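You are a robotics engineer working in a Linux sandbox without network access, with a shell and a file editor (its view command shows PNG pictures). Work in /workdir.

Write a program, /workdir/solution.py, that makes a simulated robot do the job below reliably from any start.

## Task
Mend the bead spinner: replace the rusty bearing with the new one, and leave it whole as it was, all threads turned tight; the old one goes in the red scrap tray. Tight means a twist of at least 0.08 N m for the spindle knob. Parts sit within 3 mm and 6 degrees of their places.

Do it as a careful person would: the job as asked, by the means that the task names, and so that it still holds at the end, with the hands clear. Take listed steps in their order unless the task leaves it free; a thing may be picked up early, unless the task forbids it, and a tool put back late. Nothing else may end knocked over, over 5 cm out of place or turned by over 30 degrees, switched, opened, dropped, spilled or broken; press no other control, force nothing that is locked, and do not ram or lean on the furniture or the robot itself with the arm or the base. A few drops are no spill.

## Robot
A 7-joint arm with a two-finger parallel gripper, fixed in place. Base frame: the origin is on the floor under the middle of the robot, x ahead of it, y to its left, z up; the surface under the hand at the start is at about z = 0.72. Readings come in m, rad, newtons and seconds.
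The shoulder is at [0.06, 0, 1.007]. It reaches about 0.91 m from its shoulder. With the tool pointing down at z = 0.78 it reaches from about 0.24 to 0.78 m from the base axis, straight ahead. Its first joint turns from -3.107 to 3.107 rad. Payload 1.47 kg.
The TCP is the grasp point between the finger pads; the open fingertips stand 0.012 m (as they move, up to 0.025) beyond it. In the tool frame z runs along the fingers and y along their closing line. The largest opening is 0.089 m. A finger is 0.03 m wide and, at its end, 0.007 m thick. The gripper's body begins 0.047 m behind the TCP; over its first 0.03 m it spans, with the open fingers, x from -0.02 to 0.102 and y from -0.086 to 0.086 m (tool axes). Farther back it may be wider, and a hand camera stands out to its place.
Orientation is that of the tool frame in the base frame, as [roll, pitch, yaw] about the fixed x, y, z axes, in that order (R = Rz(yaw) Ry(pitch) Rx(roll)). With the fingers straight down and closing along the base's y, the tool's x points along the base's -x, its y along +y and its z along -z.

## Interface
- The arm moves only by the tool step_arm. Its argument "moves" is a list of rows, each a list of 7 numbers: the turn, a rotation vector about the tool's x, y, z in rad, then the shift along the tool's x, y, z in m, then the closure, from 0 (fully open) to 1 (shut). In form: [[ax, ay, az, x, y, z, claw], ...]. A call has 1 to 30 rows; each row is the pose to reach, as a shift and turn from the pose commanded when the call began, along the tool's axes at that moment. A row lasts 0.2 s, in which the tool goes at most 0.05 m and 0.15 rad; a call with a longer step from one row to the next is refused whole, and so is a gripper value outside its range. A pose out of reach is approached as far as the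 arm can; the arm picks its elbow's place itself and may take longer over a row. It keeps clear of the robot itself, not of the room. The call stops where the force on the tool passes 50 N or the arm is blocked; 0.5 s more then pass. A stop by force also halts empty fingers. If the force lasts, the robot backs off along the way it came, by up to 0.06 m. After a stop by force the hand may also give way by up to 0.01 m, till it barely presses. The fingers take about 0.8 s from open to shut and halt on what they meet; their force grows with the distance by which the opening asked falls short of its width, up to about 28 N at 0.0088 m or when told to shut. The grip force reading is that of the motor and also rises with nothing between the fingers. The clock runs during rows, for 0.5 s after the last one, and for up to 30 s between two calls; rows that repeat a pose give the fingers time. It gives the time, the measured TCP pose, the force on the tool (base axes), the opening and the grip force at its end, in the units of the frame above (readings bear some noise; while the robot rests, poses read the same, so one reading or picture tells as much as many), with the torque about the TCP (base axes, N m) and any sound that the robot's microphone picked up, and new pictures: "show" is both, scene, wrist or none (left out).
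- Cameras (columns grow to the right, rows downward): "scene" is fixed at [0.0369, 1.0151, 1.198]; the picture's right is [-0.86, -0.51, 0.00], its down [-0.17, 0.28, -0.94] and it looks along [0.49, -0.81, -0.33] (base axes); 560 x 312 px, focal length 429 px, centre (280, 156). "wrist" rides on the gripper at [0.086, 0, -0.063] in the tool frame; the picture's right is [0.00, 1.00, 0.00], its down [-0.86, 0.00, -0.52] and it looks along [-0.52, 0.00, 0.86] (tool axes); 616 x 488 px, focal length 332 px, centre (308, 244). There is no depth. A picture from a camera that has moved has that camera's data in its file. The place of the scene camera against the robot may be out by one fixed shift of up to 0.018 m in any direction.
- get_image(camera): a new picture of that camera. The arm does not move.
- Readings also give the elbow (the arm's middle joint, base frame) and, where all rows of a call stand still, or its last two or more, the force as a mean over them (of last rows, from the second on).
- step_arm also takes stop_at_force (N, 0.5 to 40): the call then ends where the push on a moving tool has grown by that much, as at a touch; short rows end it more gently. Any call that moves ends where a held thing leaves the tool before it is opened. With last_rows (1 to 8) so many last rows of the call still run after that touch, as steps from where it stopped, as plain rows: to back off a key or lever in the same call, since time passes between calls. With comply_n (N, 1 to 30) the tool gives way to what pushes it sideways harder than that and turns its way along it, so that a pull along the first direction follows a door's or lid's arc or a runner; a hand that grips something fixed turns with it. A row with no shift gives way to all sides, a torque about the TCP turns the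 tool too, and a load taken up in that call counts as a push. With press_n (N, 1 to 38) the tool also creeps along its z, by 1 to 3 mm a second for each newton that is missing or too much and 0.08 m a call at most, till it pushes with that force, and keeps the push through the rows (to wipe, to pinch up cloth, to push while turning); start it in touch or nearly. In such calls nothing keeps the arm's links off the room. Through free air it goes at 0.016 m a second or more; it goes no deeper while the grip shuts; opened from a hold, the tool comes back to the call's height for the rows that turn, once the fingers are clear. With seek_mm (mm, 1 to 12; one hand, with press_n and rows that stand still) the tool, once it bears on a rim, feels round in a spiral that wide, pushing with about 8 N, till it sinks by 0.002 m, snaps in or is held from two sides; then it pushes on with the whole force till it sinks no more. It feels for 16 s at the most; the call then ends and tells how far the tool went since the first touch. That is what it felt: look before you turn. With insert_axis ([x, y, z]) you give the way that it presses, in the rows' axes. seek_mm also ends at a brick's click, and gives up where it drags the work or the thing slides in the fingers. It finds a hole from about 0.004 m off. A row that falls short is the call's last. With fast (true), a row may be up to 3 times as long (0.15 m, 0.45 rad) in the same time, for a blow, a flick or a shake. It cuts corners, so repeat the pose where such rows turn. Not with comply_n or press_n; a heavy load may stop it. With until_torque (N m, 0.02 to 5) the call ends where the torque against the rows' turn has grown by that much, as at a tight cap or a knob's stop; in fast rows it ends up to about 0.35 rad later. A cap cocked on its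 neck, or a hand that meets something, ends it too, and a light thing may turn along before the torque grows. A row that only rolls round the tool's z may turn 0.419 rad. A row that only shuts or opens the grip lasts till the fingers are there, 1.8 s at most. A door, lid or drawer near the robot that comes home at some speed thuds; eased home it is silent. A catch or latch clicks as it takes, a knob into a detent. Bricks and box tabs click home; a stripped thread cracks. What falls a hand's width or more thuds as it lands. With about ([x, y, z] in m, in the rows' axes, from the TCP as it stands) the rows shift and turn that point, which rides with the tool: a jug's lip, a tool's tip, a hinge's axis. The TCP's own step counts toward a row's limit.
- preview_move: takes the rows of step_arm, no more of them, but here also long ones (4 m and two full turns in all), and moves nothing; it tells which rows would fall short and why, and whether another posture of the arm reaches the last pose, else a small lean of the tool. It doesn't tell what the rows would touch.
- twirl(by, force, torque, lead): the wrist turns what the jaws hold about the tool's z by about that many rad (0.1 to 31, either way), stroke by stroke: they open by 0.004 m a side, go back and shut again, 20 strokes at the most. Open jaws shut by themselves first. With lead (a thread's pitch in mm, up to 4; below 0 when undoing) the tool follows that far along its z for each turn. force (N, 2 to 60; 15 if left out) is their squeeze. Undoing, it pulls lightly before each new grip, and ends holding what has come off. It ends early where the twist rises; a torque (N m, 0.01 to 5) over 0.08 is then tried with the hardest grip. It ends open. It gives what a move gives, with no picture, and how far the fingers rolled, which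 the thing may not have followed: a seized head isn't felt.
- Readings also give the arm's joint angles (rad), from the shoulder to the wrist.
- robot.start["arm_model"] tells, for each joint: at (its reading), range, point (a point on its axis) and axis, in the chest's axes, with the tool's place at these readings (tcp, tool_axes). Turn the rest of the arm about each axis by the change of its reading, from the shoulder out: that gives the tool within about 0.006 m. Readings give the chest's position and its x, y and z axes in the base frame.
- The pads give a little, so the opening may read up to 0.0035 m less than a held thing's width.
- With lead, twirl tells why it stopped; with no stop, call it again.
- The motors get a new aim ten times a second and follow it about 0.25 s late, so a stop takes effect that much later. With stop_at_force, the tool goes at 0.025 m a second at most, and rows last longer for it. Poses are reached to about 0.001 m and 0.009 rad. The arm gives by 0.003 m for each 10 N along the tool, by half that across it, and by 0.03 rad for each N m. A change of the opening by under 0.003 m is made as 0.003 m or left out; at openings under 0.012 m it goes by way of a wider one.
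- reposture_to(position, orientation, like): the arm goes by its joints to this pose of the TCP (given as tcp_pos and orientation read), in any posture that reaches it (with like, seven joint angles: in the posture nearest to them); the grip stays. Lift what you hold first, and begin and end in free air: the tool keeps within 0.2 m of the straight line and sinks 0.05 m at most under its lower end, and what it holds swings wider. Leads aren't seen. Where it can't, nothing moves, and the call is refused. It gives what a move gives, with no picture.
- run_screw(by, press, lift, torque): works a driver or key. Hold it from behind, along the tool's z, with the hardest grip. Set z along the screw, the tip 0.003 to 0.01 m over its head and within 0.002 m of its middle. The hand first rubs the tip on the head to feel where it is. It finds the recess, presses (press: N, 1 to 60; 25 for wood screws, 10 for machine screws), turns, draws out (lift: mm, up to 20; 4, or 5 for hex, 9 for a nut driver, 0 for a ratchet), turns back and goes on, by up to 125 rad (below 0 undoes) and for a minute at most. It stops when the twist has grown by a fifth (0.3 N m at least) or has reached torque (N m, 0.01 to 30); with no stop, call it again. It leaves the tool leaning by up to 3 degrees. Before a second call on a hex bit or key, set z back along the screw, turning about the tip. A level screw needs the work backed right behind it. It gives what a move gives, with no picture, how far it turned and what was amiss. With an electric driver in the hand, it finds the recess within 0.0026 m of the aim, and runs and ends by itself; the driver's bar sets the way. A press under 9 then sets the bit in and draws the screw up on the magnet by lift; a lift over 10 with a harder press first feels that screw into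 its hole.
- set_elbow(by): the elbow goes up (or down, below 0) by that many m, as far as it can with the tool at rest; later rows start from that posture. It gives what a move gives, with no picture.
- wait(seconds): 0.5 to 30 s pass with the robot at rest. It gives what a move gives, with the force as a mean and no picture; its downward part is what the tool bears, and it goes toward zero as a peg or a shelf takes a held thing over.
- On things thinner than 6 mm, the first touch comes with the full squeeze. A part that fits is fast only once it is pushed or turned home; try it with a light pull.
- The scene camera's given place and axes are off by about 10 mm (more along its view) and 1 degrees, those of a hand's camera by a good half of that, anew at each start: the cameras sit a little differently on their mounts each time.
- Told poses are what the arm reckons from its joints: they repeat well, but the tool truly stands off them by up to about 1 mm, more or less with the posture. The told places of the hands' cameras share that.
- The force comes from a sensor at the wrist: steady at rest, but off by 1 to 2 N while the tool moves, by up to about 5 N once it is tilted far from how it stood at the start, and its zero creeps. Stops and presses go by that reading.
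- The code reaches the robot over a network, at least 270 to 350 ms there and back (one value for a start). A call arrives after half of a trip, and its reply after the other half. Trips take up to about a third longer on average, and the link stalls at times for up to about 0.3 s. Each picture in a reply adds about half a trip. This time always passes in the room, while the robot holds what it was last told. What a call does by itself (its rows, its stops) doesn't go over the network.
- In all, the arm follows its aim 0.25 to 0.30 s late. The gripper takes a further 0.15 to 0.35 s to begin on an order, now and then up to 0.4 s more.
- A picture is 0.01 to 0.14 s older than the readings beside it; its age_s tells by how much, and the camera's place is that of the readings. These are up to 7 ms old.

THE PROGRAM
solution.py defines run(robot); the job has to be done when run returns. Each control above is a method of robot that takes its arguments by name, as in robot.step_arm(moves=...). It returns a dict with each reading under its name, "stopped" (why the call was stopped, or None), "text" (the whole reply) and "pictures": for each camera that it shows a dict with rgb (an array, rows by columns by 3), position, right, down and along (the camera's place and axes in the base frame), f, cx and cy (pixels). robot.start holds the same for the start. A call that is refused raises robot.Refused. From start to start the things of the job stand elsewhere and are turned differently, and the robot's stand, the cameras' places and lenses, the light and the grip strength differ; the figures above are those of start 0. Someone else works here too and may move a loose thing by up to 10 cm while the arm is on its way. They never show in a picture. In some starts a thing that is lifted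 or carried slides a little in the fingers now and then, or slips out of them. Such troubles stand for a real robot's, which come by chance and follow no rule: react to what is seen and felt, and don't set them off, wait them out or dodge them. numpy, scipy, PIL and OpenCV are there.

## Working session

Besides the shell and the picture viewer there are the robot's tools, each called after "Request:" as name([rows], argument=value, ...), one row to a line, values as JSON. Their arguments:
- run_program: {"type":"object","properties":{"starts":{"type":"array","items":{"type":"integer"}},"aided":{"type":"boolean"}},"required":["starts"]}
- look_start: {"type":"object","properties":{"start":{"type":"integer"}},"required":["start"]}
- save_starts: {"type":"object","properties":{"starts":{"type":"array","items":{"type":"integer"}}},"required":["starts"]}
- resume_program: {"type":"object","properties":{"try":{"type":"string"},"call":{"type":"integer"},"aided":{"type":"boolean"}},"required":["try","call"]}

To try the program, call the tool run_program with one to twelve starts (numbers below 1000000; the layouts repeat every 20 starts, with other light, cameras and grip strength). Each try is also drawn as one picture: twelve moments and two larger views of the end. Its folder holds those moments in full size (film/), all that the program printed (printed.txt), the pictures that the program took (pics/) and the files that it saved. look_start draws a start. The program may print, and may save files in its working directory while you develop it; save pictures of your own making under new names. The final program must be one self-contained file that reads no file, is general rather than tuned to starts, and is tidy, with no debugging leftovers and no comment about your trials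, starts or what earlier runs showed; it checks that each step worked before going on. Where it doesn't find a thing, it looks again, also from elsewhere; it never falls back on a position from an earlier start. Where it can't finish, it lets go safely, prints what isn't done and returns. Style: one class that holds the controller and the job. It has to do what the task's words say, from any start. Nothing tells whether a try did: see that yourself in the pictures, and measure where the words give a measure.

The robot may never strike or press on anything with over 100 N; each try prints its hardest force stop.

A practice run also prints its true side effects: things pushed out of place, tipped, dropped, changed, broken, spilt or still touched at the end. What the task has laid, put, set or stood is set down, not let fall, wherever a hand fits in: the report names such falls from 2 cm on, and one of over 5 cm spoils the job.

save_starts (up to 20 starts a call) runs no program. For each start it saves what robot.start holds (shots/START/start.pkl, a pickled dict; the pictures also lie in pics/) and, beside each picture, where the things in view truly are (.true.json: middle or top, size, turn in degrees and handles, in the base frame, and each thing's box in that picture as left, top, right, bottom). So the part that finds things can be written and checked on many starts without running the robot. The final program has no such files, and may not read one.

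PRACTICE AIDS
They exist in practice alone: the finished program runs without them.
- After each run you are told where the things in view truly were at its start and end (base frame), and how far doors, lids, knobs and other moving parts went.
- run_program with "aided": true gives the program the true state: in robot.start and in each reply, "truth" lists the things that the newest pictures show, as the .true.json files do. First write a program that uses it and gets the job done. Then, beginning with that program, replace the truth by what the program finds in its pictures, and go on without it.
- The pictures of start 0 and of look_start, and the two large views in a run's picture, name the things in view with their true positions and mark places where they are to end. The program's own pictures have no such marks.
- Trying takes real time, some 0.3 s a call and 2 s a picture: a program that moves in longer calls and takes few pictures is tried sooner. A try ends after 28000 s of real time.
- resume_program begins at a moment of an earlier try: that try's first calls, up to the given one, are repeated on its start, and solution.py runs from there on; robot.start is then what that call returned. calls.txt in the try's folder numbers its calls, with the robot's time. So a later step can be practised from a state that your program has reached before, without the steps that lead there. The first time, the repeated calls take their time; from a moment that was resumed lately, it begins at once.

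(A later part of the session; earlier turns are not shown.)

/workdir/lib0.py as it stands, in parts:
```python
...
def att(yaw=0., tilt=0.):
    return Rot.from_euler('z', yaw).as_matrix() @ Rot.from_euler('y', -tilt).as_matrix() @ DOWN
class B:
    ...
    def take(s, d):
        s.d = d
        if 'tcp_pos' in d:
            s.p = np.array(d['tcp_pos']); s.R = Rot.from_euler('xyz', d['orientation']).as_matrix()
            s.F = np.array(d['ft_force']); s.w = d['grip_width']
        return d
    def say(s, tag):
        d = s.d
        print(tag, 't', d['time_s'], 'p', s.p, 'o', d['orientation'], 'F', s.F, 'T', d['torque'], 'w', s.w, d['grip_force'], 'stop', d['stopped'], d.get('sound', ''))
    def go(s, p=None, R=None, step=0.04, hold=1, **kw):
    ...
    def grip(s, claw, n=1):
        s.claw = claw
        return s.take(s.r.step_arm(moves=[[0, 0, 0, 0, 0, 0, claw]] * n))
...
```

Request:
run_program(starts=[0], aided=true)

```text
start 0: the program ran to its end; ended at 46 s after 32 calls; force stops 0; side effects: none; picture: runs/002_start0/film.png
truly, at the start (base frame, m): new bearing middle [0.355, 0.404, 0.753], turned -90.0 degrees; spinner bowl middle [0.485, 0.264, 0.806], turned -90.0 degrees; twirl grip middle [0.485, 0.264, 0.842], turned -90.0 degrees; spindle knob middle [0.485, 0.264, 0.867], turned -90.0 degrees; red scrap tray top [0.495, 0.464, 0.748], turned 90.0 degrees; spinner foot middle [0.485, 0.264, 0.806], turned -90.0 degrees; bead spinner project board middle [0.435, 0.264, 0.737], turned -90.0 degrees; red scrap tray middle [0.495, 0.464, 0.756], turned -90.0 degrees; bead spinner leaflet middle [0.778, 0.334, 0.853], turned -105.0 degrees
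truly, at the end (base frame, m): new bearing middle [0.355, 0.404, 0.753], turned -90.0 degrees; spinner bowl middle [0.485, 0.264, 0.806], turned -90.0 degrees; twirl grip middle [0.485, 0.264, 0.842], turned -90.0 degrees; spindle knob middle [0.485, 0.264, 0.867], turned -90.0 degrees; red scrap tray top [0.495, 0.464, 0.748], turned 90.0 degrees; bead spinner project board middle [0.435, 0.264, 0.737], turned -90.0 degrees; spinner foot middle [0.485, 0.264, 0.806], turned -90.0 degrees; red scrap tray middle [0.495, 0.464, 0.756], turned -90.0 degrees
07, 1.2961]
joints allow a turn about the tool's z of: [5.76, -1.396]
chest position: [-0.0, 0.0, 1.007]
chest axes: [[1.0, 0.0, 0.0], [0.0, 1.0, 0.0], [0.0, 0.0, 1.0]]
['stopped', 'text', 'time_s', 'tcp_pos', 'orientation', 'ft_force', 'mean force', 'torque', 'grip_width', 'grip_force', 'joint angles', 'elbow', "joints allow a turn about the tool's z of", 'chest position', 'chest axes', 'truth', 'pictures']
over t 14.4 p [0.4022 0.264  1.0965] o [-3.138, -0.347, 3.138] F [ 0.2  0.4 -0.6] T [-0.06, 0.05, 0.01] w 0.0889 0.0 stop None 
   want [0.4021 0.264  1.0967] [1.332, 0.152, -0.866, 1.52, 0.272, 1.833, -2.658]
top t 17.4 p [0.525  0.2643 0.9208] o [3.136, -0.545, -3.135] F [ 0.   0.5 -0.9] T [-0.07, 0.06, 0.02] w 0.0889 0.0 stop None 
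   want [0.5255 0.264  0.9217] [0.812, 0.826, -0.702, 1.121, 0.604, 1.895, -2.967]
obl t 20.2 p [0.4672 0.2644 0.9381] o [-3.138, -0.002, 3.14] F [-0.1 -0.3 -0.2] T [0.04, -0.01, 0.0] w 0.0889 0.1 stop None 
   want [0.4674 0.264  0.938 ] [1.613, 0.173, -1.084, 2.023, 0.173, 1.047, -2.693]
side t 23.2 p [0.399  0.228  0.8975] o [-3.142, 0.606, -2.743] F [-0.4 -1.1  0.1] T [0.16, -0.05, 0.1] w 0.0889 0.1 stop None 
   want [0.3987 0.2275 0.8975] [1.196, -0.403, -0.724, 2.752, -1.328, 0.29, -1.881]
side2 t 25.6 p [0.4033 0.2191 0.858 ] o [-3.141, 0.848, -2.642] F [-0.7 -1.7  0.3] T [0.19, -0.03, 0.18] w 0.0889 0.2 stop None 
   want [0.4036 0.2195 0.8581] [1.532, -0.367, -1.105, 2.726, -2.553, 0.332, -0.838]
nb t 30.4 p [0.3577 0.4057 0.8269] o [-3.14, 0.005, -2.637] F [-0.5  0.   0.2] T [0.0, -0.07, 0.01] w 0.0889 0.0 stop None 
   want [0.3577 0.4055 0.8268] [1.412, 0.339, -0.492, 2.089, 0.223, 0.761, -2.866]
nb2 t 33.2 p [0.3407 0.3887 0.8154] o [3.14, 0.448, -2.342] F [-0.5 -0.9  0. ] T [0.14, -0.07, 0.04] w 0.0889 0.0 stop None 
   want [0.3404 0.389  0.8154] [1.485, 0.176, -0.508, 2.574, 0.023, -0.028, -2.96]
peg t 38.5 p [0.3367 0.1    0.9585] o [-3.139, 0.0, 3.14] F [0.  0.2 0. ] T [-0.03, 0.0, 0.0] w 0.0889 0.0 stop None 
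   want [0.3374 0.1    0.958 ] [1.096, -0.768, -0.628, 2.588, -0.447, 1.251, -2.375]
peg t 41.0 p [0.3635 0.0998 0.8131] o [-3.138, -0.002, 3.138] F [ 0.  -0.1 -0.2] T [0.0, 0.0, 0.0] w 0.0889 0.0 stop None 
   want [0.3633 0.1    0.8133] [1.222, -0.333, -0.972, 2.749, -0.473, 0.642, -2.473]
peg2 t 43.4 p [0.3439 0.1003 0.813 ] o [3.138, 0.302, -3.138] F [-0.2 -0.6  0.3] T [0.09, -0.01, 0.04] w 0.0889 0.0 stop None 
   want [0.3436 0.1    0.8128] [0.841, -0.45, -0.67, 2.988, -1.026, 0.38, -2.025]
```

```bash
cd /workdir; ls runs/002_start0 runs/002_start0/*/ | head -70; head -30 runs/002_start0/printed.txt; cat > show.py <<'E'
import pickle,sys,cv2,numpy as np
run=sys.argv[1]; L=pickle.load(open(f'{run}/log.pkl','rb'))
idx=[int(a) for a in sys.argv[2].split(',')] if len(sys.argv)>2 and sys.argv[2]!='all' else range(len(L))
nc=int(sys.argv[3]) if len(sys.argv)>3 else 3
ims=[]
for i in idx:
    im=np.ascontiguousarray(L[i]['pic']['rgb'][:,:,::-1]); 
    if im.shape[0]!=488: im=cv2.copyMakeBorder(im,0,488-im.shape[0],0,616-im.shape[1],cv2.BORDER_CONSTANT)
    cv2.putText(im,f"{i} {L[i]['name']}",(5,20),0,0.6,(0,255,255),2); ims.append(im)
while len(ims)%nc: ims.append(ims[0]*0)
cv2.imwrite('v/a.png',np.vstack([np.hstack(ims[r:r+nc]) for r in range(0,len(ims),nc)]))
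E
python3 show.py runs/002_start0 0,1,2,3,4,5,6,7,8,10,11
```

```text
runs/002_start0:
calls.txt
film
film.png
log.pkl
pics
printed.txt
solution.py

runs/002_start0/film/:
00_0s.png
01_5s.png
02_5s.png
03_10s.png
04_17s.png
05_23s.png
06_23s.png
07_30s.png
08_36s.png
09_41s.png
10_41s.png
11_46s.png

runs/002_start0/pics/:
000_scene.json
000_scene.png
000_wrist.json
000_wrist.png
004_wrist.json
004_wrist.png
009_wrist.json
009_wrist.png
013_wrist.json
013_wrist.png
016_wrist.json
016_wrist.png
018_wrist.json
018_wrist.png
021_wrist.json
021_wrist.png
023_wrist.json
023_wrist.png
027_wrist.json
027_wrist.png
029_wrist.json
029_wrist.png
033_wrist.json
033_wrist.png
036_wrist.json
036_wrist.png
038_wrist.json
038_wrist.png
['new bearing', 'spinner bowl', 'twirl grip', 'spindle knob', 'red scrap tray', 'spinner foot', 'bead spinner project board', 'bead spinner leaflet']
claw 0.25 t 1.3 p [0.4273 0.1776 1.0413] o [3.14, 0.0, 3.14] F [0. 0. 0.] T [0.0, 0.0, 0.0] w 0.0667 0.1 stop None 
claw 0.5 t 3.2 p [0.4273 0.1776 1.0413] o [3.14, 0.0, 3.14] F [ 0.  -0.1  0. ] T [0.01, 0.0, 0.0] w 0.0441 0.0 stop None 
claw 0.7 t 4.9 p [0.4273 0.1776 1.0413] o [3.14, 0.0, 3.14] F [0.1 0.1 0.1] T [-0.02, 0.02, 0.0] w 0.0269 0.1 stop None 
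claw 0.8 t 7.0 p [0.4273 0.1776 1.0413] o [3.14, 0.0, 3.14] F [ 0.   0.  -0.2] T [-0.01, 0.0, 0.0] w 0.0179 0.1 stop None 
claw 0.9 t 8.5 p [0.4273 0.1776 1.0413] o [3.14, 0.0, 3.14] F [ 0.1  0.  -0.2] T [0.0, 0.01, 0.0] w 0.0082 0.0 stop None 
claw 1 t 10.0 p [0.4273 0.1776 1.0413] o [3.14, 0.0, 3.14] F [-0.1  0.  -0.2] T [0.0, -0.01, 0.0] w 0.0 23.2 stop None 
claw 0 t 12.6 p [0.4273 0.1776 1.0413] o [3.14, 0.0, 3.14] F [ 0.  -0.1 -0.1] T [0.01, 0.0, 0.0] w 0.0889 0.1 stop None 
time_s: 12.6
tcp_pos: [0.4273, 0.1776, 1.0413]
orientation: [3.14, 0.0, 3.14]
ft_force: [0.0, -0.1, -0.1]
mean force: [0.0, 0.0, -0.17]
torque: [0.01, 0.0, 0.0]
grip_width: 0.0889
grip_force: 0.1
joint angles: [1.319, -0.344, -0.747, 2.073, -0.237, 1.332, -2.482]
elbow: [0.0789, -0.07, 1.2961]
joints allow a turn about the tool's z of: [5.76, -1.396]
chest position: [-0.0, 0.0, 1.007]
chest axes: [[1.0, 0.0, 0.0], [0.0, 1.0, 0.0], [0.0, 0.0, 1.0]]
['stopped', 'text', 'time_s', 'tcp_pos', 'orientation', 'ft_force', 'mean force', 'torque', 'grip_width', 'grip_force', 'joint angles', 'elbow', "joints allow a turn about the tool's z of", 'chest position', 'chest axes', 'truth', 'pictures']
over t 14.4 p [0.4022 0.264  1.0965] o [-3.138, -0.347, 3.138] F [ 0.2  0.4 -0.6] T [-0.06, 0.05, 0.01] w 0.0889 0.0 stop None 
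   want [0.4021 0.264  1.0967] [1.332, 0.152, -0.866, 1.52, 0.272, 1.833, -2.658]
top t 17.4 p [0.525  0.2643 0.9208] o [3.136, -0.545, -3.135] F [ 0.   0.5 -0.9] T [-0.07, 0.06, 0.02] w 0.0889 0.0 stop None 
   want [0.5255 0.264  0.9217] [0.812, 0.826, -0.702, 1.121, 0.604, 1.895, -2.967]
obl t 20.2 p [0.4672 0.2644 0.9381] o [-3.138, -0.002, 3.14] F [-0.1 -0.3 -0.2] T [0.04, -0.01, 0.0] w 0.0889 0.1 stop None 
   want [0.4674 0.264  0.938 ] [1.613, 0.173, -1.084, 2.023, 0.173, 1.047, -2.693]
side t 23.2 p [0.399  0.228  0.8975] o [-3.142, 0.606, -2.743] F [-0.4 -1.1  0.1] T [0.16, -0.05, 0.1] w 0.0889 0.1 stop None 
   want [0.3987 0.2275 0.8975] [1.196, -0.403, -0.724, 2.752, -1.328, 0.29, -1.881]
```

View /workdir/v/a.png

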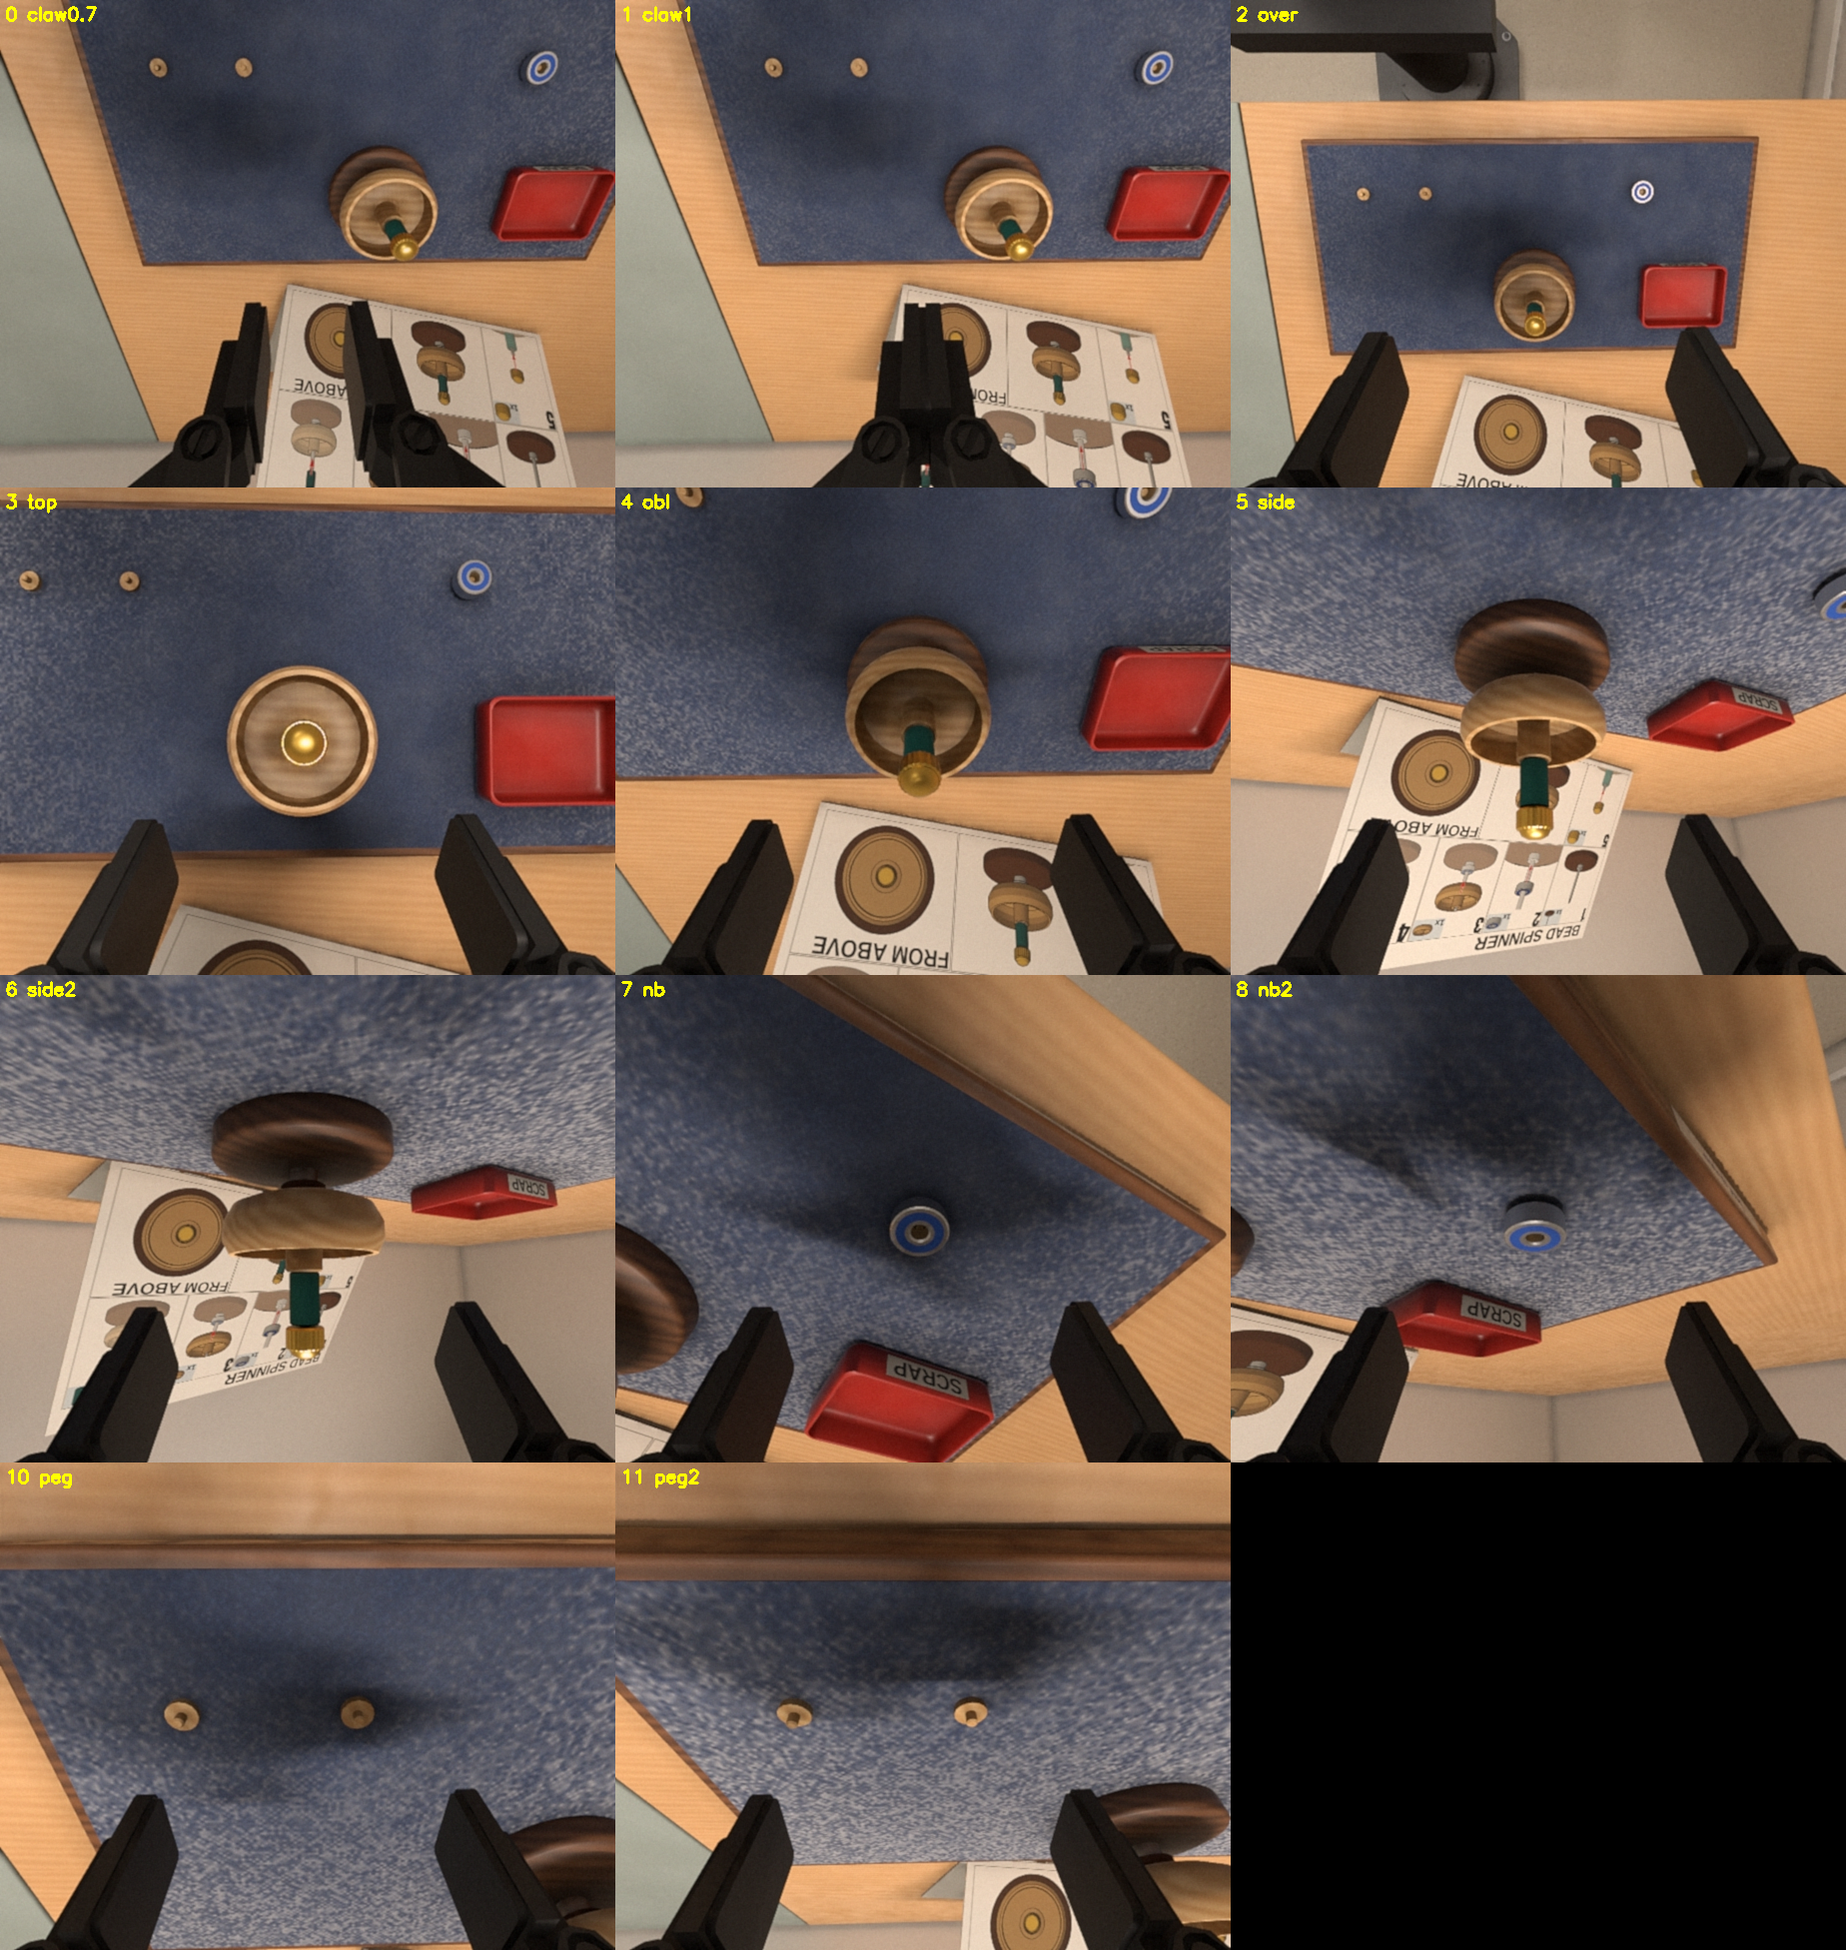

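```bash
cd /workdir; cat > crop.py <<'E'
import pickle,sys,cv2,numpy as np
# crop.py run idx:cx:cy:half ...
run=sys.argv[1]; L=pickle.load(open(f'{run}/log.pkl','rb'))
ims=[]
S=480
for a in sys.argv[2:]:
    i,cx,cy,h=map(int,a.split(':'))
    im=L[i]['pic']['rgb'][:,:,::-1]
    im=cv2.copyMakeBorder(im,200,200,200,200,cv2.BORDER_CONSTANT)[cy-h+200:cy+h+200,cx-h+200:cx+h+200]
    im=cv2.resize(im,(S,S),interpolation=cv2.INTER_CUBIC); im=(255*(im/255.)**0.75).astype(np.uint8)
    cv2.putText(im,a+' '+L[i]['name'],(5,20),0,0.6,(0,255,255),2); ims.append(im)
nc=min(3,len(ims))
while len(ims)%nc: ims.append(ims[0]*0)
cv2.imwrite('v/a.png',np.vstack([np.hstack(ims[r:r+nc]) for r in range(0,len(ims),nc)]))
E
python3 crop.py runs/002_start0 6:304:330:70 6:304:200:70 7:304:255:45 8:304:250:45 10:357:252:30 11:356:252:30; grep -n "^ *[0-9]" runs/002_start0/calls.txt | head -5
```

```text
1:1 1.3 s step_arm
2:2 3.2 s step_arm
3:3 4.9 s step_arm
4:4 5.2 s get_image
5:5 7.0 s step_arm
```

View /workdir/v/a.png

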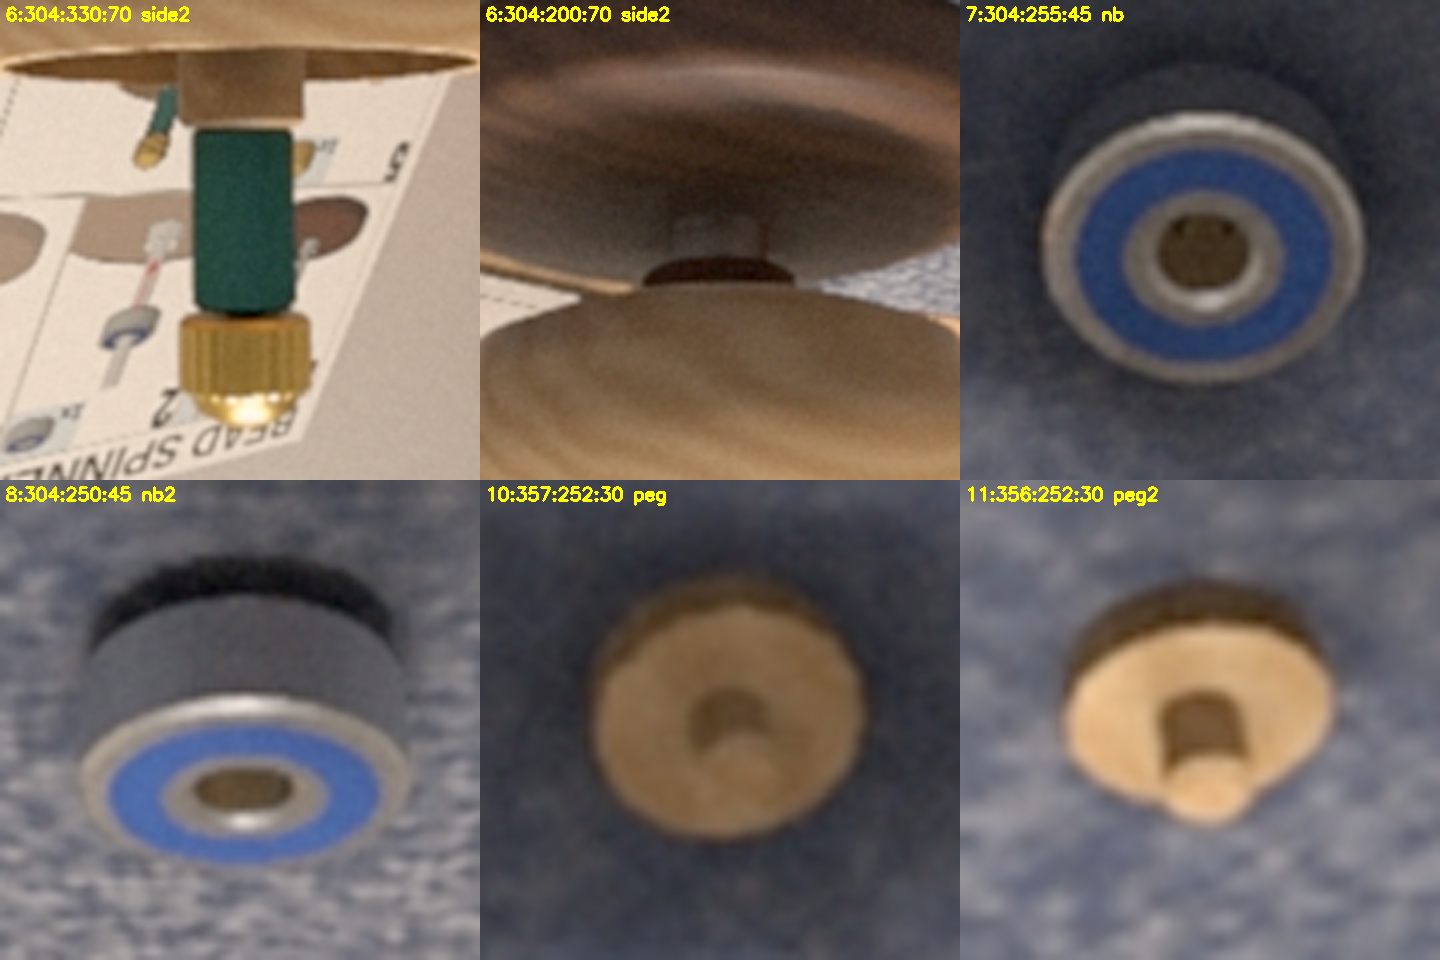

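```bash
cd /workdir; cat >> lib0.py <<'E'
    def truth(s, *names):
        d = s.r.get_image(camera='scene'); d2 = s.r.get_image(camera='wrist')
        T = {}
        for o in (d.get('truth') or []) + (d2.get('truth') or []):
            if 'centre' in o: T[o['name']] = o
        for n in names:
            print('   TRUTH', n, {k: T[n][k] for k in ('centre', 'yaw', 'tilt', 'foot_top_z')} if n in T else None)
        s.log.append(dict(name=names[0], cam='wrist', pic=d2['pictures']['wrist'], p=s.p.copy(), R=s.R.copy(), w=s.w, truth=d2.get('truth')))
        pickle.dump(s.log, open('log.pkl', 'wb'))
        return T
    def text(s):
        print('   TEXT', [l for l in s.d['text'].split('\n') if not l.startswith(('chest', 'elbow', 'tcp_pos', 'orientation', 'time_s'))], [k for k in s.d if k not in ('stopped', 'text', 'time_s', 'tcp_pos', 'orientation', 'ft_force', 'mean force', 'torque', 'grip_width', 'grip_force', 'joint angles', 'elbow', 'chest position', 'chest axes', 'truth', 'pictures')])
E
cat > e2.py <<'E'
def run(robot):
    b = B(robot)
    c = np.array([0.485, 0.264, 0.0])
    b.claw = 0.55
    b.go(c + [0, 0, 0.93], att(), hold=2); b.go(c + [0, 0, 0.883], att(), step=0.015, hold=2); b.say('at knob')
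    b.go(c + [0, 0, 0.883], att(), hold=2); b.say('at knob')
    b.grip(1.0); b.say('grip'); b.take(robot.wait(seconds=0.5)); b.say('w')
    b.truth('spindle knob', 'spinner foot')
    for i in range(3):
        b.take(robot.twirl(by=-6.28, lead=-1.0, force=20)); b.say('twirl'); b.text()
        b.truth('spindle knob', 'spinner foot')
        if b.d['grip_force'] > 3: break
E
cat lib0.py e2.py > solution.py
```

```text
(no output)
```

Request:
run_program(starts=[0], aided=true)

```text
start 0: the program ran to its end; ended at 120 s after 16 calls; force stops 0; side effects: none; picture: runs/003_start0/film.png
truly, at the start (base frame, m): new bearing middle [0.355, 0.404, 0.753], turned -90.0 degrees; spinner bowl middle [0.485, 0.264, 0.806], turned -90.0 degrees; twirl grip middle [0.485, 0.264, 0.842], turned -90.0 degrees; spindle knob middle [0.485, 0.264, 0.867], turned -90.0 degrees; red scrap tray top [0.495, 0.464, 0.748], turned 90.0 degrees; spinner foot middle [0.485, 0.264, 0.806], turned -90.0 degrees; bead spinner project board middle [0.435, 0.264, 0.737], turned -90.0 degrees; red scrap tray middle [0.495, 0.464, 0.756], turned -90.0 degrees; bead spinner leaflet middle [0.778, 0.334, 0.853], turned -105.0 degrees
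truly, at the end (base frame, m): new bearing middle [0.355, 0.404, 0.753], turned -90.0 degrees; spinner bowl middle [0.485, 0.264, 0.806], turned -90.0 degrees; twirl grip middle [0.485, 0.264, 0.842], turned -90.0 degrees; spindle knob middle [0.485, 0.264, 0.87], turned -91.0 degrees; red scrap tray top [0.495, 0.464, 0.748], turned 90.0 degrees; spinner foot middle [0.485, 0.264, 0.806], turned -90.0 degrees; bead spinner project board middle [0.435, 0.264, 0.737], turned -90.0 degrees; red scrap tray middle [0.495, 0.464, 0.756], turned -90.0 degrees; bead spinner leaflet middle [0.778, 0.334, 0.853], turned -105.0 degrees
0402 0.2 stop None 
at knob t 5.5 p [0.4849 0.2643 0.8825] o [3.14, 0.004, 3.14] F [ 0.3 -0.2  0.1] T [0.03, 0.05, 0.0] w 0.0402 0.3 stop None 
grip t 7.1 p [0.4849 0.264  0.8826] o [3.14, 0.004, 3.14] F [ 0.  -1.2  0.1] T [0.01, 0.02, 0.0] w 0.0218 27.6 stop None 
w t 8.4 p [0.4849 0.2641 0.8826] o [3.14, 0.004, 3.14] F [ 0.1 -1.5 -0.1] T [0.02, 0.02, 0.0] w 0.0218 28.1 stop None 
   TRUTH spindle knob {'centre': [0.485, 0.264, 0.867], 'yaw': -90.0, 'tilt': 0, 'foot_top_z': [0.858, 0.875]}
   TRUTH spinner foot {'centre': [0.485, 0.264, 0.806], 'yaw': -90.0, 'tilt': 0, 'foot_top_z': [0.744, 0.868]}
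twirl t 50.9 p [0.485  0.2639 0.8834] o [-3.14, 0.009, 3.129] F [-0.1  0.   0. ] T [0.0, -0.01, 0.01] w 0.0328 0.0 stop None 
   TEXT ['ft_force: [-0.1, 0.0, 0.0]', 'mean force: [-0.06, 0.04, 0.01]', 'torque: [0.0, -0.01, 0.01]', 'grip_width: 0.0328', 'grip_force: 0.0', 'joint angles: [0.827, 0.199, -0.283, 2.058, 0.065, 0.885, -2.618]', 'fingers rolled: -6.283', 'strokes: 4'] ['fingers rolled', 'strokes']
   TRUTH spindle knob {'centre': [0.485, 0.264, 0.868], 'yaw': -90.0, 'tilt': 0, 'foot_top_z': [0.859, 0.876]}
   TRUTH spinner foot {'centre': [0.485, 0.264, 0.806], 'yaw': -90.0, 'tilt': 0, 'foot_top_z': [0.744, 0.868]}
twirl t 85.3 p [0.4848 0.2638 0.8836] o [3.137, 0.009, 3.124] F [-0.4 -0.1  0.1] T [0.01, -0.07, 0.0] w 0.0339 0.1 stop None 
   TEXT ['ft_force: [-0.4, -0.1, 0.1]', 'mean force: [-0.5, -0.19, 0.08]', 'torque: [0.01, -0.07, 0.0]', 'grip_width: 0.0339', 'grip_force: 0.1', 'joint angles: [0.517, 0.19, 0.04, 2.063, -0.01, 0.88, -2.56]', 'fingers rolled: -6.283', 'strokes: 3'] ['fingers rolled', 'strokes']
   TRUTH spindle knob {'centre': [0.485, 0.264, 0.869], 'yaw': -91.0, 'tilt': 0, 'foot_top_z': [0.86, 0.877]}
   TRUTH spinner foot {'centre': [0.485, 0.264, 0.806], 'yaw': -90.0, 'tilt': 0, 'foot_top_z': [0.744, 0.868]}
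twirl t 118.9 p [0.4849 0.2639 0.8841] o [3.135, 0.007, 3.122] F [-0.3  0.1  0.1] T [-0.02, -0.05, 0.0] w 0.0335 0.1 stop None 
   TEXT ['ft_force: [-0.3, 0.1, 0.1]', 'mean force: [-0.25, 0.02, 0.17]', 'torque: [-0.02, -0.05, 0.0]', 'grip_width: 0.0335', 'grip_force: 0.1', 'joint angles: [0.326, 0.194, 0.239, 2.059, -0.056, 0.883, -2.527]', 'fingers rolled: -6.283', 'strokes: 3'] ['fingers rolled', 'strokes']
   TRUTH spindle knob {'centre': [0.485, 0.264, 0.87], 'yaw': -91.0, 'tilt': 0, 'foot_top_z': [0.861, 0.878]}
   TRUTH spinner foot {'centre': [0.485, 0.264, 0.806], 'yaw': -90.0, 'tilt': 0, 'foot_top_z': [0.744, 0.868]}
```

```bash
cd /workdir; cat > e2.py <<'E'
def run(robot):
    b = B(robot)
    if 'tcp_pos' not in robot.start: b.take(robot.wait(seconds=0.5))
    for i in range(4):
        b.take(robot.twirl(by=-12.56, lead=-1.0, force=20)); b.say('twirl'); b.text()
        b.truth('spindle knob', 'spinner foot')
        if b.d['grip_force'] > 3: break
    b.claw = 1.0
    b.go(b.p + [0, 0, 0.02], step=0.004, hold=2); b.say('lift')
    b.truth('spindle knob', 'spinner foot')
E
cat lib0.py e2.py > solution.py; tail -3 runs/003_start0/calls.txt
```

```text
14 118.9 s twirl
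15 119.3 s get_image
16 119.8 s get_image
```

Request:
resume_program(try="003_start0", call=16, aided=true)

```text
start 0: the program ran to its end; ended at 218 s after 9 calls; force stops 0; side effects: spinner knob is still touched; picture: runs/004_start0/film.png
truly, at the start (base frame, m): new bearing middle [0.355, 0.404, 0.753], turned -90.0 degrees; spinner bowl middle [0.485, 0.264, 0.806], turned -90.0 degrees; twirl grip middle [0.485, 0.264, 0.842], turned -90.0 degrees; spindle knob middle [0.485, 0.264, 0.867], turned -90.0 degrees; red scrap tray top [0.495, 0.464, 0.748], turned 90.0 degrees; spinner foot middle [0.485, 0.264, 0.806], turned -90.0 degrees; bead spinner project board middle [0.435, 0.264, 0.737], turned -90.0 degrees; red scrap tray middle [0.495, 0.464, 0.756], turned -90.0 degrees; bead spinner leaflet middle [0.778, 0.334, 0.853], turned -105.0 degrees
truly, at the end (base frame, m): new bearing middle [0.355, 0.404, 0.753], turned -90.0 degrees; spinner bowl middle [0.485, 0.264, 0.806], turned -90.0 degrees; twirl grip middle [0.485, 0.264, 0.842], turned -90.0 degrees; spindle knob middle [0.485, 0.264, 0.898], turned -82.0 degrees; red scrap tray top [0.495, 0.464, 0.748], turned 90.0 degrees; spinner foot middle [0.485, 0.264, 0.806], turned -90.0 degrees; bead spinner project board middle [0.435, 0.264, 0.737], turned -90.0 degrees; red scrap tray middle [0.495, 0.464, 0.756], turned -90.0 degrees; bead spinner leaflet middle [0.778, 0.334, 0.853], turned -105.0 degrees
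twirl t 180.6 p [0.485  0.264  0.8858] o [3.134, -0.003, 3.109] F [-0.7 -0.2  0. ] T [0.03, -0.11, 0.0] w 0.0328 0.1 stop None 
   TEXT ['ft_force: [-0.7, -0.2, 0.0]', 'mean force: [-0.53, -0.19, -0.07]', 'torque: [0.03, -0.11, 0.0]', 'grip_width: 0.0328', 'grip_force: 0.1', 'joint angles: [0.15, 0.211, 0.422, 2.047, -0.098, 0.904, -2.484]', 'fingers rolled: -12.566', 'strokes: 5'] ['fingers rolled', 'strokes']
   TRUTH spindle knob {'centre': [0.485, 0.264, 0.872], 'yaw': -92.0, 'tilt': 0, 'foot_top_z': [0.863, 0.88]}
   TRUTH spinner foot {'centre': [0.485, 0.264, 0.806], 'yaw': -90.0, 'tilt': 0, 'foot_top_z': [0.744, 0.868]}
twirl t 212.9 p [0.4849 0.2641 0.8919] o [3.139, -0.004, -3.002] F [-0.5 -0.2 -0.7] T [0.03, -0.07, -0.01] w 0.0218 28.6 stop it has come off its thread and is still held 
   TEXT ['ft_force: [-0.5, -0.2, -0.7]', 'torque: [0.03, -0.07, -0.01]', 'grip_width: 0.0218', 'grip_force: 28.6', 'joint angles: [0.091, 0.209, 0.487, 2.037, -0.119, 0.927, -2.639]', 'fingers rolled: -6.458', 'strokes: 3', 'stopped: it has come off its thread and is still held'] ['fingers rolled', 'strokes']
   TRUTH spindle knob {'centre': [0.485, 0.264, 0.878], 'yaw': -82.0, 'tilt': 0, 'foot_top_z': [0.869, 0.886]}
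   TRUTH spinner foot {'centre': [0.485, 0.264, 0.806], 'yaw': -90.0, 'tilt': 0, 'foot_top_z': [0.744, 0.868]}
lift t 216.4 p [0.4854 0.2645 0.912 ] o [3.139, -0.004, -3.002] F [-0.3 -0.5 -0.3] T [0.07, -0.05, -0.01] w 0.0218 27.7 stop None 
   TRUTH spindle knob {'centre': [0.485, 0.264, 0.898], 'yaw': -82.0, 'tilt': 0, 'foot_top_z': [0.889, 0.906]}
   TRUTH spinner foot {'centre': [0.485, 0.264, 0.806], 'yaw': -90.0, 'tilt': 0, 'foot_top_z': [0.744, 0.868]}
```

```bash
cd /workdir
python3 - <<'E'
import pickle,numpy as np
from scipy.spatial.transform import Rotation as Rot
np.set_printoptions(precision=4,suppress=True)
L=pickle.load(open('runs/002_start0/log.pkl','rb'))
for e in L:
    p=e['pic'];C=np.array([p['right'],p['down'],p['along']]).T
    print(e['name'],e['R'].T@(np.array(p['position'])-e['p']),Rot.from_matrix(e['R'].T@C).as_euler('xyz'),p['age_s'])
E
python3 show.py runs/004_start0 all 3
```

```text
claw0.7 [ 0.0854  0.0003 -0.0621] [-0.544  -0.0002  1.5702] 0.11
claw1 [ 0.0854  0.0003 -0.0621] [-0.544  -0.0002  1.5701] 0.098
over [ 0.0853 -0.0002 -0.0623] [-0.5443  0.0002  1.5702] 0.114
top [ 0.0855  0.0005 -0.0624] [-0.5448 -0.0008  1.5694] 0.124
obl [ 0.0857  0.0005 -0.0623] [-0.5437  0.0002  1.5712] 0.12
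side [ 0.0861  0.0001 -0.062 ] [-0.5433  0.0001  1.571 ] 0.13
side2 [ 0.0867 -0.0001 -0.062 ] [-0.5435  0.0008  1.5707] 0.102
nb [ 0.0854  0.0002 -0.0622] [-0.545  -0.0001  1.571 ] 0.116
nb2 [ 0.0858  0.0001 -0.0623] [-0.5441 -0.0001  1.5718] 0.112
peg [ 0.0856  0.0004 -0.0621] [-0.5433  0.0012  1.5708] 0.106
peg [ 0.0859  0.0004 -0.0618] [-0.5451  0.0015  1.5695] 0.125
peg2 [ 0.0857  0.0006 -0.062 ] [-0.5435  0.      1.5711] 0.097
```

View /workdir/v/a.png

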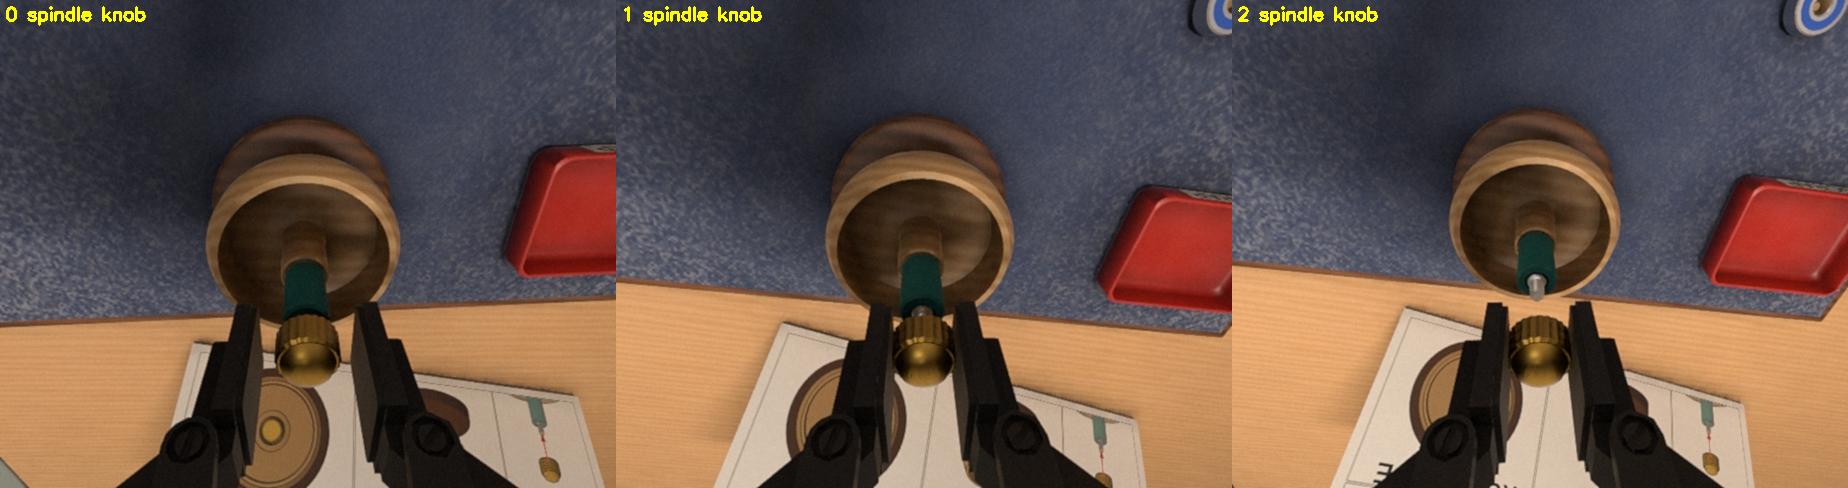

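```bash
cd /workdir; cat > vis0.py <<'E'
import numpy as np, cv2, pickle
from scipy.spatial.transform import Rotation as Rot
from scipy.optimize import least_squares
from scipy.ndimage import map_coordinates, gaussian_filter1d
np.set_printoptions(precision=4,suppress=True,linewidth=160)
class View:
    def __init__(s,pic,p,R,use_tcp=False):
        s.rgb=pic['rgb'].astype(np.float32); s.f0=pic['f']; s.c=np.array([pic['cx'],pic['cy']])-0.5
        s.C0=np.array([pic['right'],pic['down'],pic['along']]).T; s.o0=np.array(pic['position']); s.p=p; s.R=R
        if use_tcp:
            s.o0=p+R@np.array([0.0858,0,-0.0622]); s.C0=R@Rot.from_euler('xyz',[-0.544,0,np.pi/2]).as_matrix()
        s.set(np.zeros(10))
    def set(s,q):
        s.o=s.o0+s.R@q[:3]; s.C=s.C0@Rot.from_rotvec(q[3:6]).as_matrix(); s.f=s.f0*(1+q[6]); s.k=q[7]; s.dc=q[8:10]*100
    def px(s,P):
        X=(np.asarray(P)-s.o)@s.C; u=X[...,:2]/X[...,2:]
        return u*(1+s.k*(u**2).sum(-1,keepdims=True))*s.f+s.c+s.dc
    def plane(s,uv,z):
        d=(np.asarray(uv)-s.c-s.dc)/s.f; u=d
        for _ in range(8): u=d/(1+s.k*(u**2).sum(-1,keepdims=True))
        r=np.concatenate([u,np.ones_like(u[...,:1])],-1)@s.C.T
        return s.o+r*((z-s.o[2])/r[...,2:])
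def samp(img,uv): return map_coordinates(img,[uv[...,1],uv[...,0]],order=1,mode='nearest')
def circle(v,img,c,r,w):
    c=np.array(c,float); a=np.linspace(0,2*np.pi,60,endpoint=False); d=np.stack([np.cos(a),np.sin(a),0*a],1)
    for it in range(4):
        rr=np.linspace(r-w,r+w,41)
        prof=samp(img,v.px(c+d[:,None]*rr[None,:,None]))
        g=-gaussian_filter1d(prof,2,axis=1,order=1); k=g[:,1:-1].argmax(1)+1; i=np.arange(len(a))
        y0,y1,y2=g[i,k-1],g[i,k],g[i,k+1]; e=rr[k]+(rr[1]-rr[0])*np.clip(.5*(y0-y2)/np.minimum(y0-2*y1+y2,-1e-9),-1,1)
        A=np.c_[d[:,:2],np.ones(len(a))]; wt=np.ones(len(a))
        for _ in range(8):
            x=np.linalg.lstsq(A*wt[:,None],e*wt,rcond=None)[0]; res=e-A@x; sc=max(1.5*np.median(abs(res)),5e-5); wt=1/(1+(res/sc/2)**2)
        c[:2]+=x[:2]
    return c,x[2],sc
def blob(v,img,c,r,span):
    g=np.arange(-span,span+1e-9,0.0005); X,Y=np.meshgrid(g,g); P=np.stack([X+c[0],Y+c[1],0*X+c[2]],-1)
    m=samp(img,v.px(P)); m=cv2.GaussianBlur(m,(0,0),r/0.0005*.6)-cv2.GaussianBlur(m,(0,0),r/0.0005*1.6)
    k=np.unravel_index(m.argmax(),m.shape); return P[k]
if __name__=='__main__':
  L=pickle.load(open('runs/002_start0/log.pkl','rb'))
  for use in (False,True):
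    V=[View(e['pic'],e['p'],e['R'],use) for e in L[1:]]
    pts=[np.array(p) for p in [(0.355,0.404,0.759),(0.355,0.124,0.748),(0.355,0.044,0.748)]]
    obs=[]
    for i,v in enumerate(V):
        for j,p in enumerate(pts):
            uv=v.px(p)
            if not(25<uv[0]<590 and 15<uv[1]<300) or (p-v.o)@v.C[:,2]<0: continue
            if j==0: img=v.rgb[...,2]-v.rgb[...,0]; c=blob(v,v.rgb[...,2],p,.011,.02); c,r,sc=circle(v,img,c,.0112,.003)
            else: img=v.rgb[...,0]; c=blob(v,img-v.rgb[...,2],p,.008,.02); c,r,sc=circle(v,img,c,.008,.003)
            if not use: print(L[i+1]['name'],j,c,round(r,5),round(sc,5))
            if sc<0.0004: obs.append((i,j,v.px(c)))
    for n in (6,7,8,10):
        def res(x):
            q=np.zeros(10); q[:n]=x[:n]
            for v in V: v.set(q)
            P=x[n:].reshape(-1,3)
            return np.concatenate([V[i].px(P[j])-uv for i,j,uv in obs])
        s=least_squares(res,np.r_[np.zeros(n),np.ravel(pts)],x_scale=0.01)
        print(use,n,'rms',np.sqrt((s.fun**2).mean()).round(3),s.x[:n],s.x[n:])
E
python3 vis0.py
```

```text
claw1 0 [0.3611 0.3828 0.759 ] 0.00875 0.00032
claw1 1 [0.3618 0.1179 0.748 ] 0.00777 0.0001
claw1 2 [0.3618 0.037  0.748 ] 0.00788 0.00012
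over 0 [0.3785 0.3918 0.759 ] 0.01143 0.00117
over 1 [0.3638 0.1158 0.748 ] 0.00787 0.00013
over 2 [0.3643 0.0347 0.748 ] 0.00792 0.00025
top 0 [0.3628 0.3807 0.759 ] 0.01114 0.00276
top 1 [0.3629 0.1198 0.748 ] 0.00773 0.00011
top 2 [0.363  0.0387 0.748 ] 0.00777 0.00013
nb 0 [0.3513 0.4022 0.759 ] 0.01132 0.00237
nb2 0 [0.3775 0.4051 0.759 ] 0.01097 0.00215
peg 1 [0.3607 0.1199 0.748 ] 0.00774 0.00014
peg 2 [0.3613 0.0396 0.748 ] 0.00783 0.00014
peg 1 [0.359 0.123 0.748] 0.00758 8e-05
peg 2 [0.36   0.0427 0.748 ] 0.00775 0.00011
peg2 1 [0.3602 0.1232 0.748 ] 0.00767 0.00018
peg2 2 [0.3615 0.0418 0.748 ] 0.00783 0.0002
False 6 rms 0.132 [0.003  0.032  0.     0.0105 0.0202 0.012 ] [ -5.4981 -79.6617 128.5077   0.3551   0.1582   0.7472   0.3549   0.0783   0.7471]
False 7 rms 0.109 [ 0.0035  0.0216 -0.0011  0.0114  0.0186  0.0124  0.0057] [ 0.2705 -0.6807  2.5182  0.355   0.1475  0.7473  0.3548  0.0676  0.7472]
False 8 rms 0.109 [ 0.0036  0.0241 -0.001   0.0114  0.0187  0.0123  0.0052  0.0008] [0.3527 0.3888 0.8044 0.3549 0.15   0.7472 0.3547 0.07   0.7472]
False 10 rms 0.07 [ 0.0043  0.0194 -0.0012  0.0199  0.0183  0.0129  0.0089  0.0055  0.0015 -0.0296] [ 0.2042 -1.4711  3.7909  0.3545  0.1451  0.7471  0.3543  0.0653  0.7469]
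True 6 rms 0.074 [ 0.0033  0.016  -0.0001  0.0095  0.0197  0.0092] [-6.3816  0.9805  0.2935  0.3549  0.1415  0.7475  0.3549  0.0615  0.7476]
True 7 rms 0.074 [ 0.0033  0.0151 -0.0002  0.0096  0.0196  0.0092  0.0005] [19.2734 -2.3565  3.1284  0.3549  0.1405  0.7475  0.3549  0.0606  0.7476]
True 8 rms 0.069 [ 0.0035  0.0195 -0.0001  0.0097  0.0198  0.0089 -0.0003  0.0015] [10.0106  4.4849 -1.7444  0.3547  0.1449  0.7474  0.3547  0.065   0.7474]
True 10 rms 0.048 [ 0.0031  0.0213 -0.0001  0.0059  0.0181  0.0085 -0.0015  0.0006 -0.0072  0.0134] [-0.2373  4.6834  2.9917  0.355   0.1468  0.7475  0.355   0.0668  0.7476]
```

```bash
cd /workdir; python3 crop.py runs/002_start0 10:182:254:30 11:180:252:30 11:356:252:30; cp v/a.png v/b.png;  python3 crop.py runs/004_start0 2:304:290:35 2:308:350:55 1:308:330:55; python3 -c "
import cv2,numpy as np
cv2.imwrite('v/a.png',np.vstack([cv2.imread('v/b.png'),cv2.imread('v/a.png')]))"; tail -2 runs/004_start0/calls.txt
```

```text
24 216.7 s get_image
25 217.2 s get_image
```

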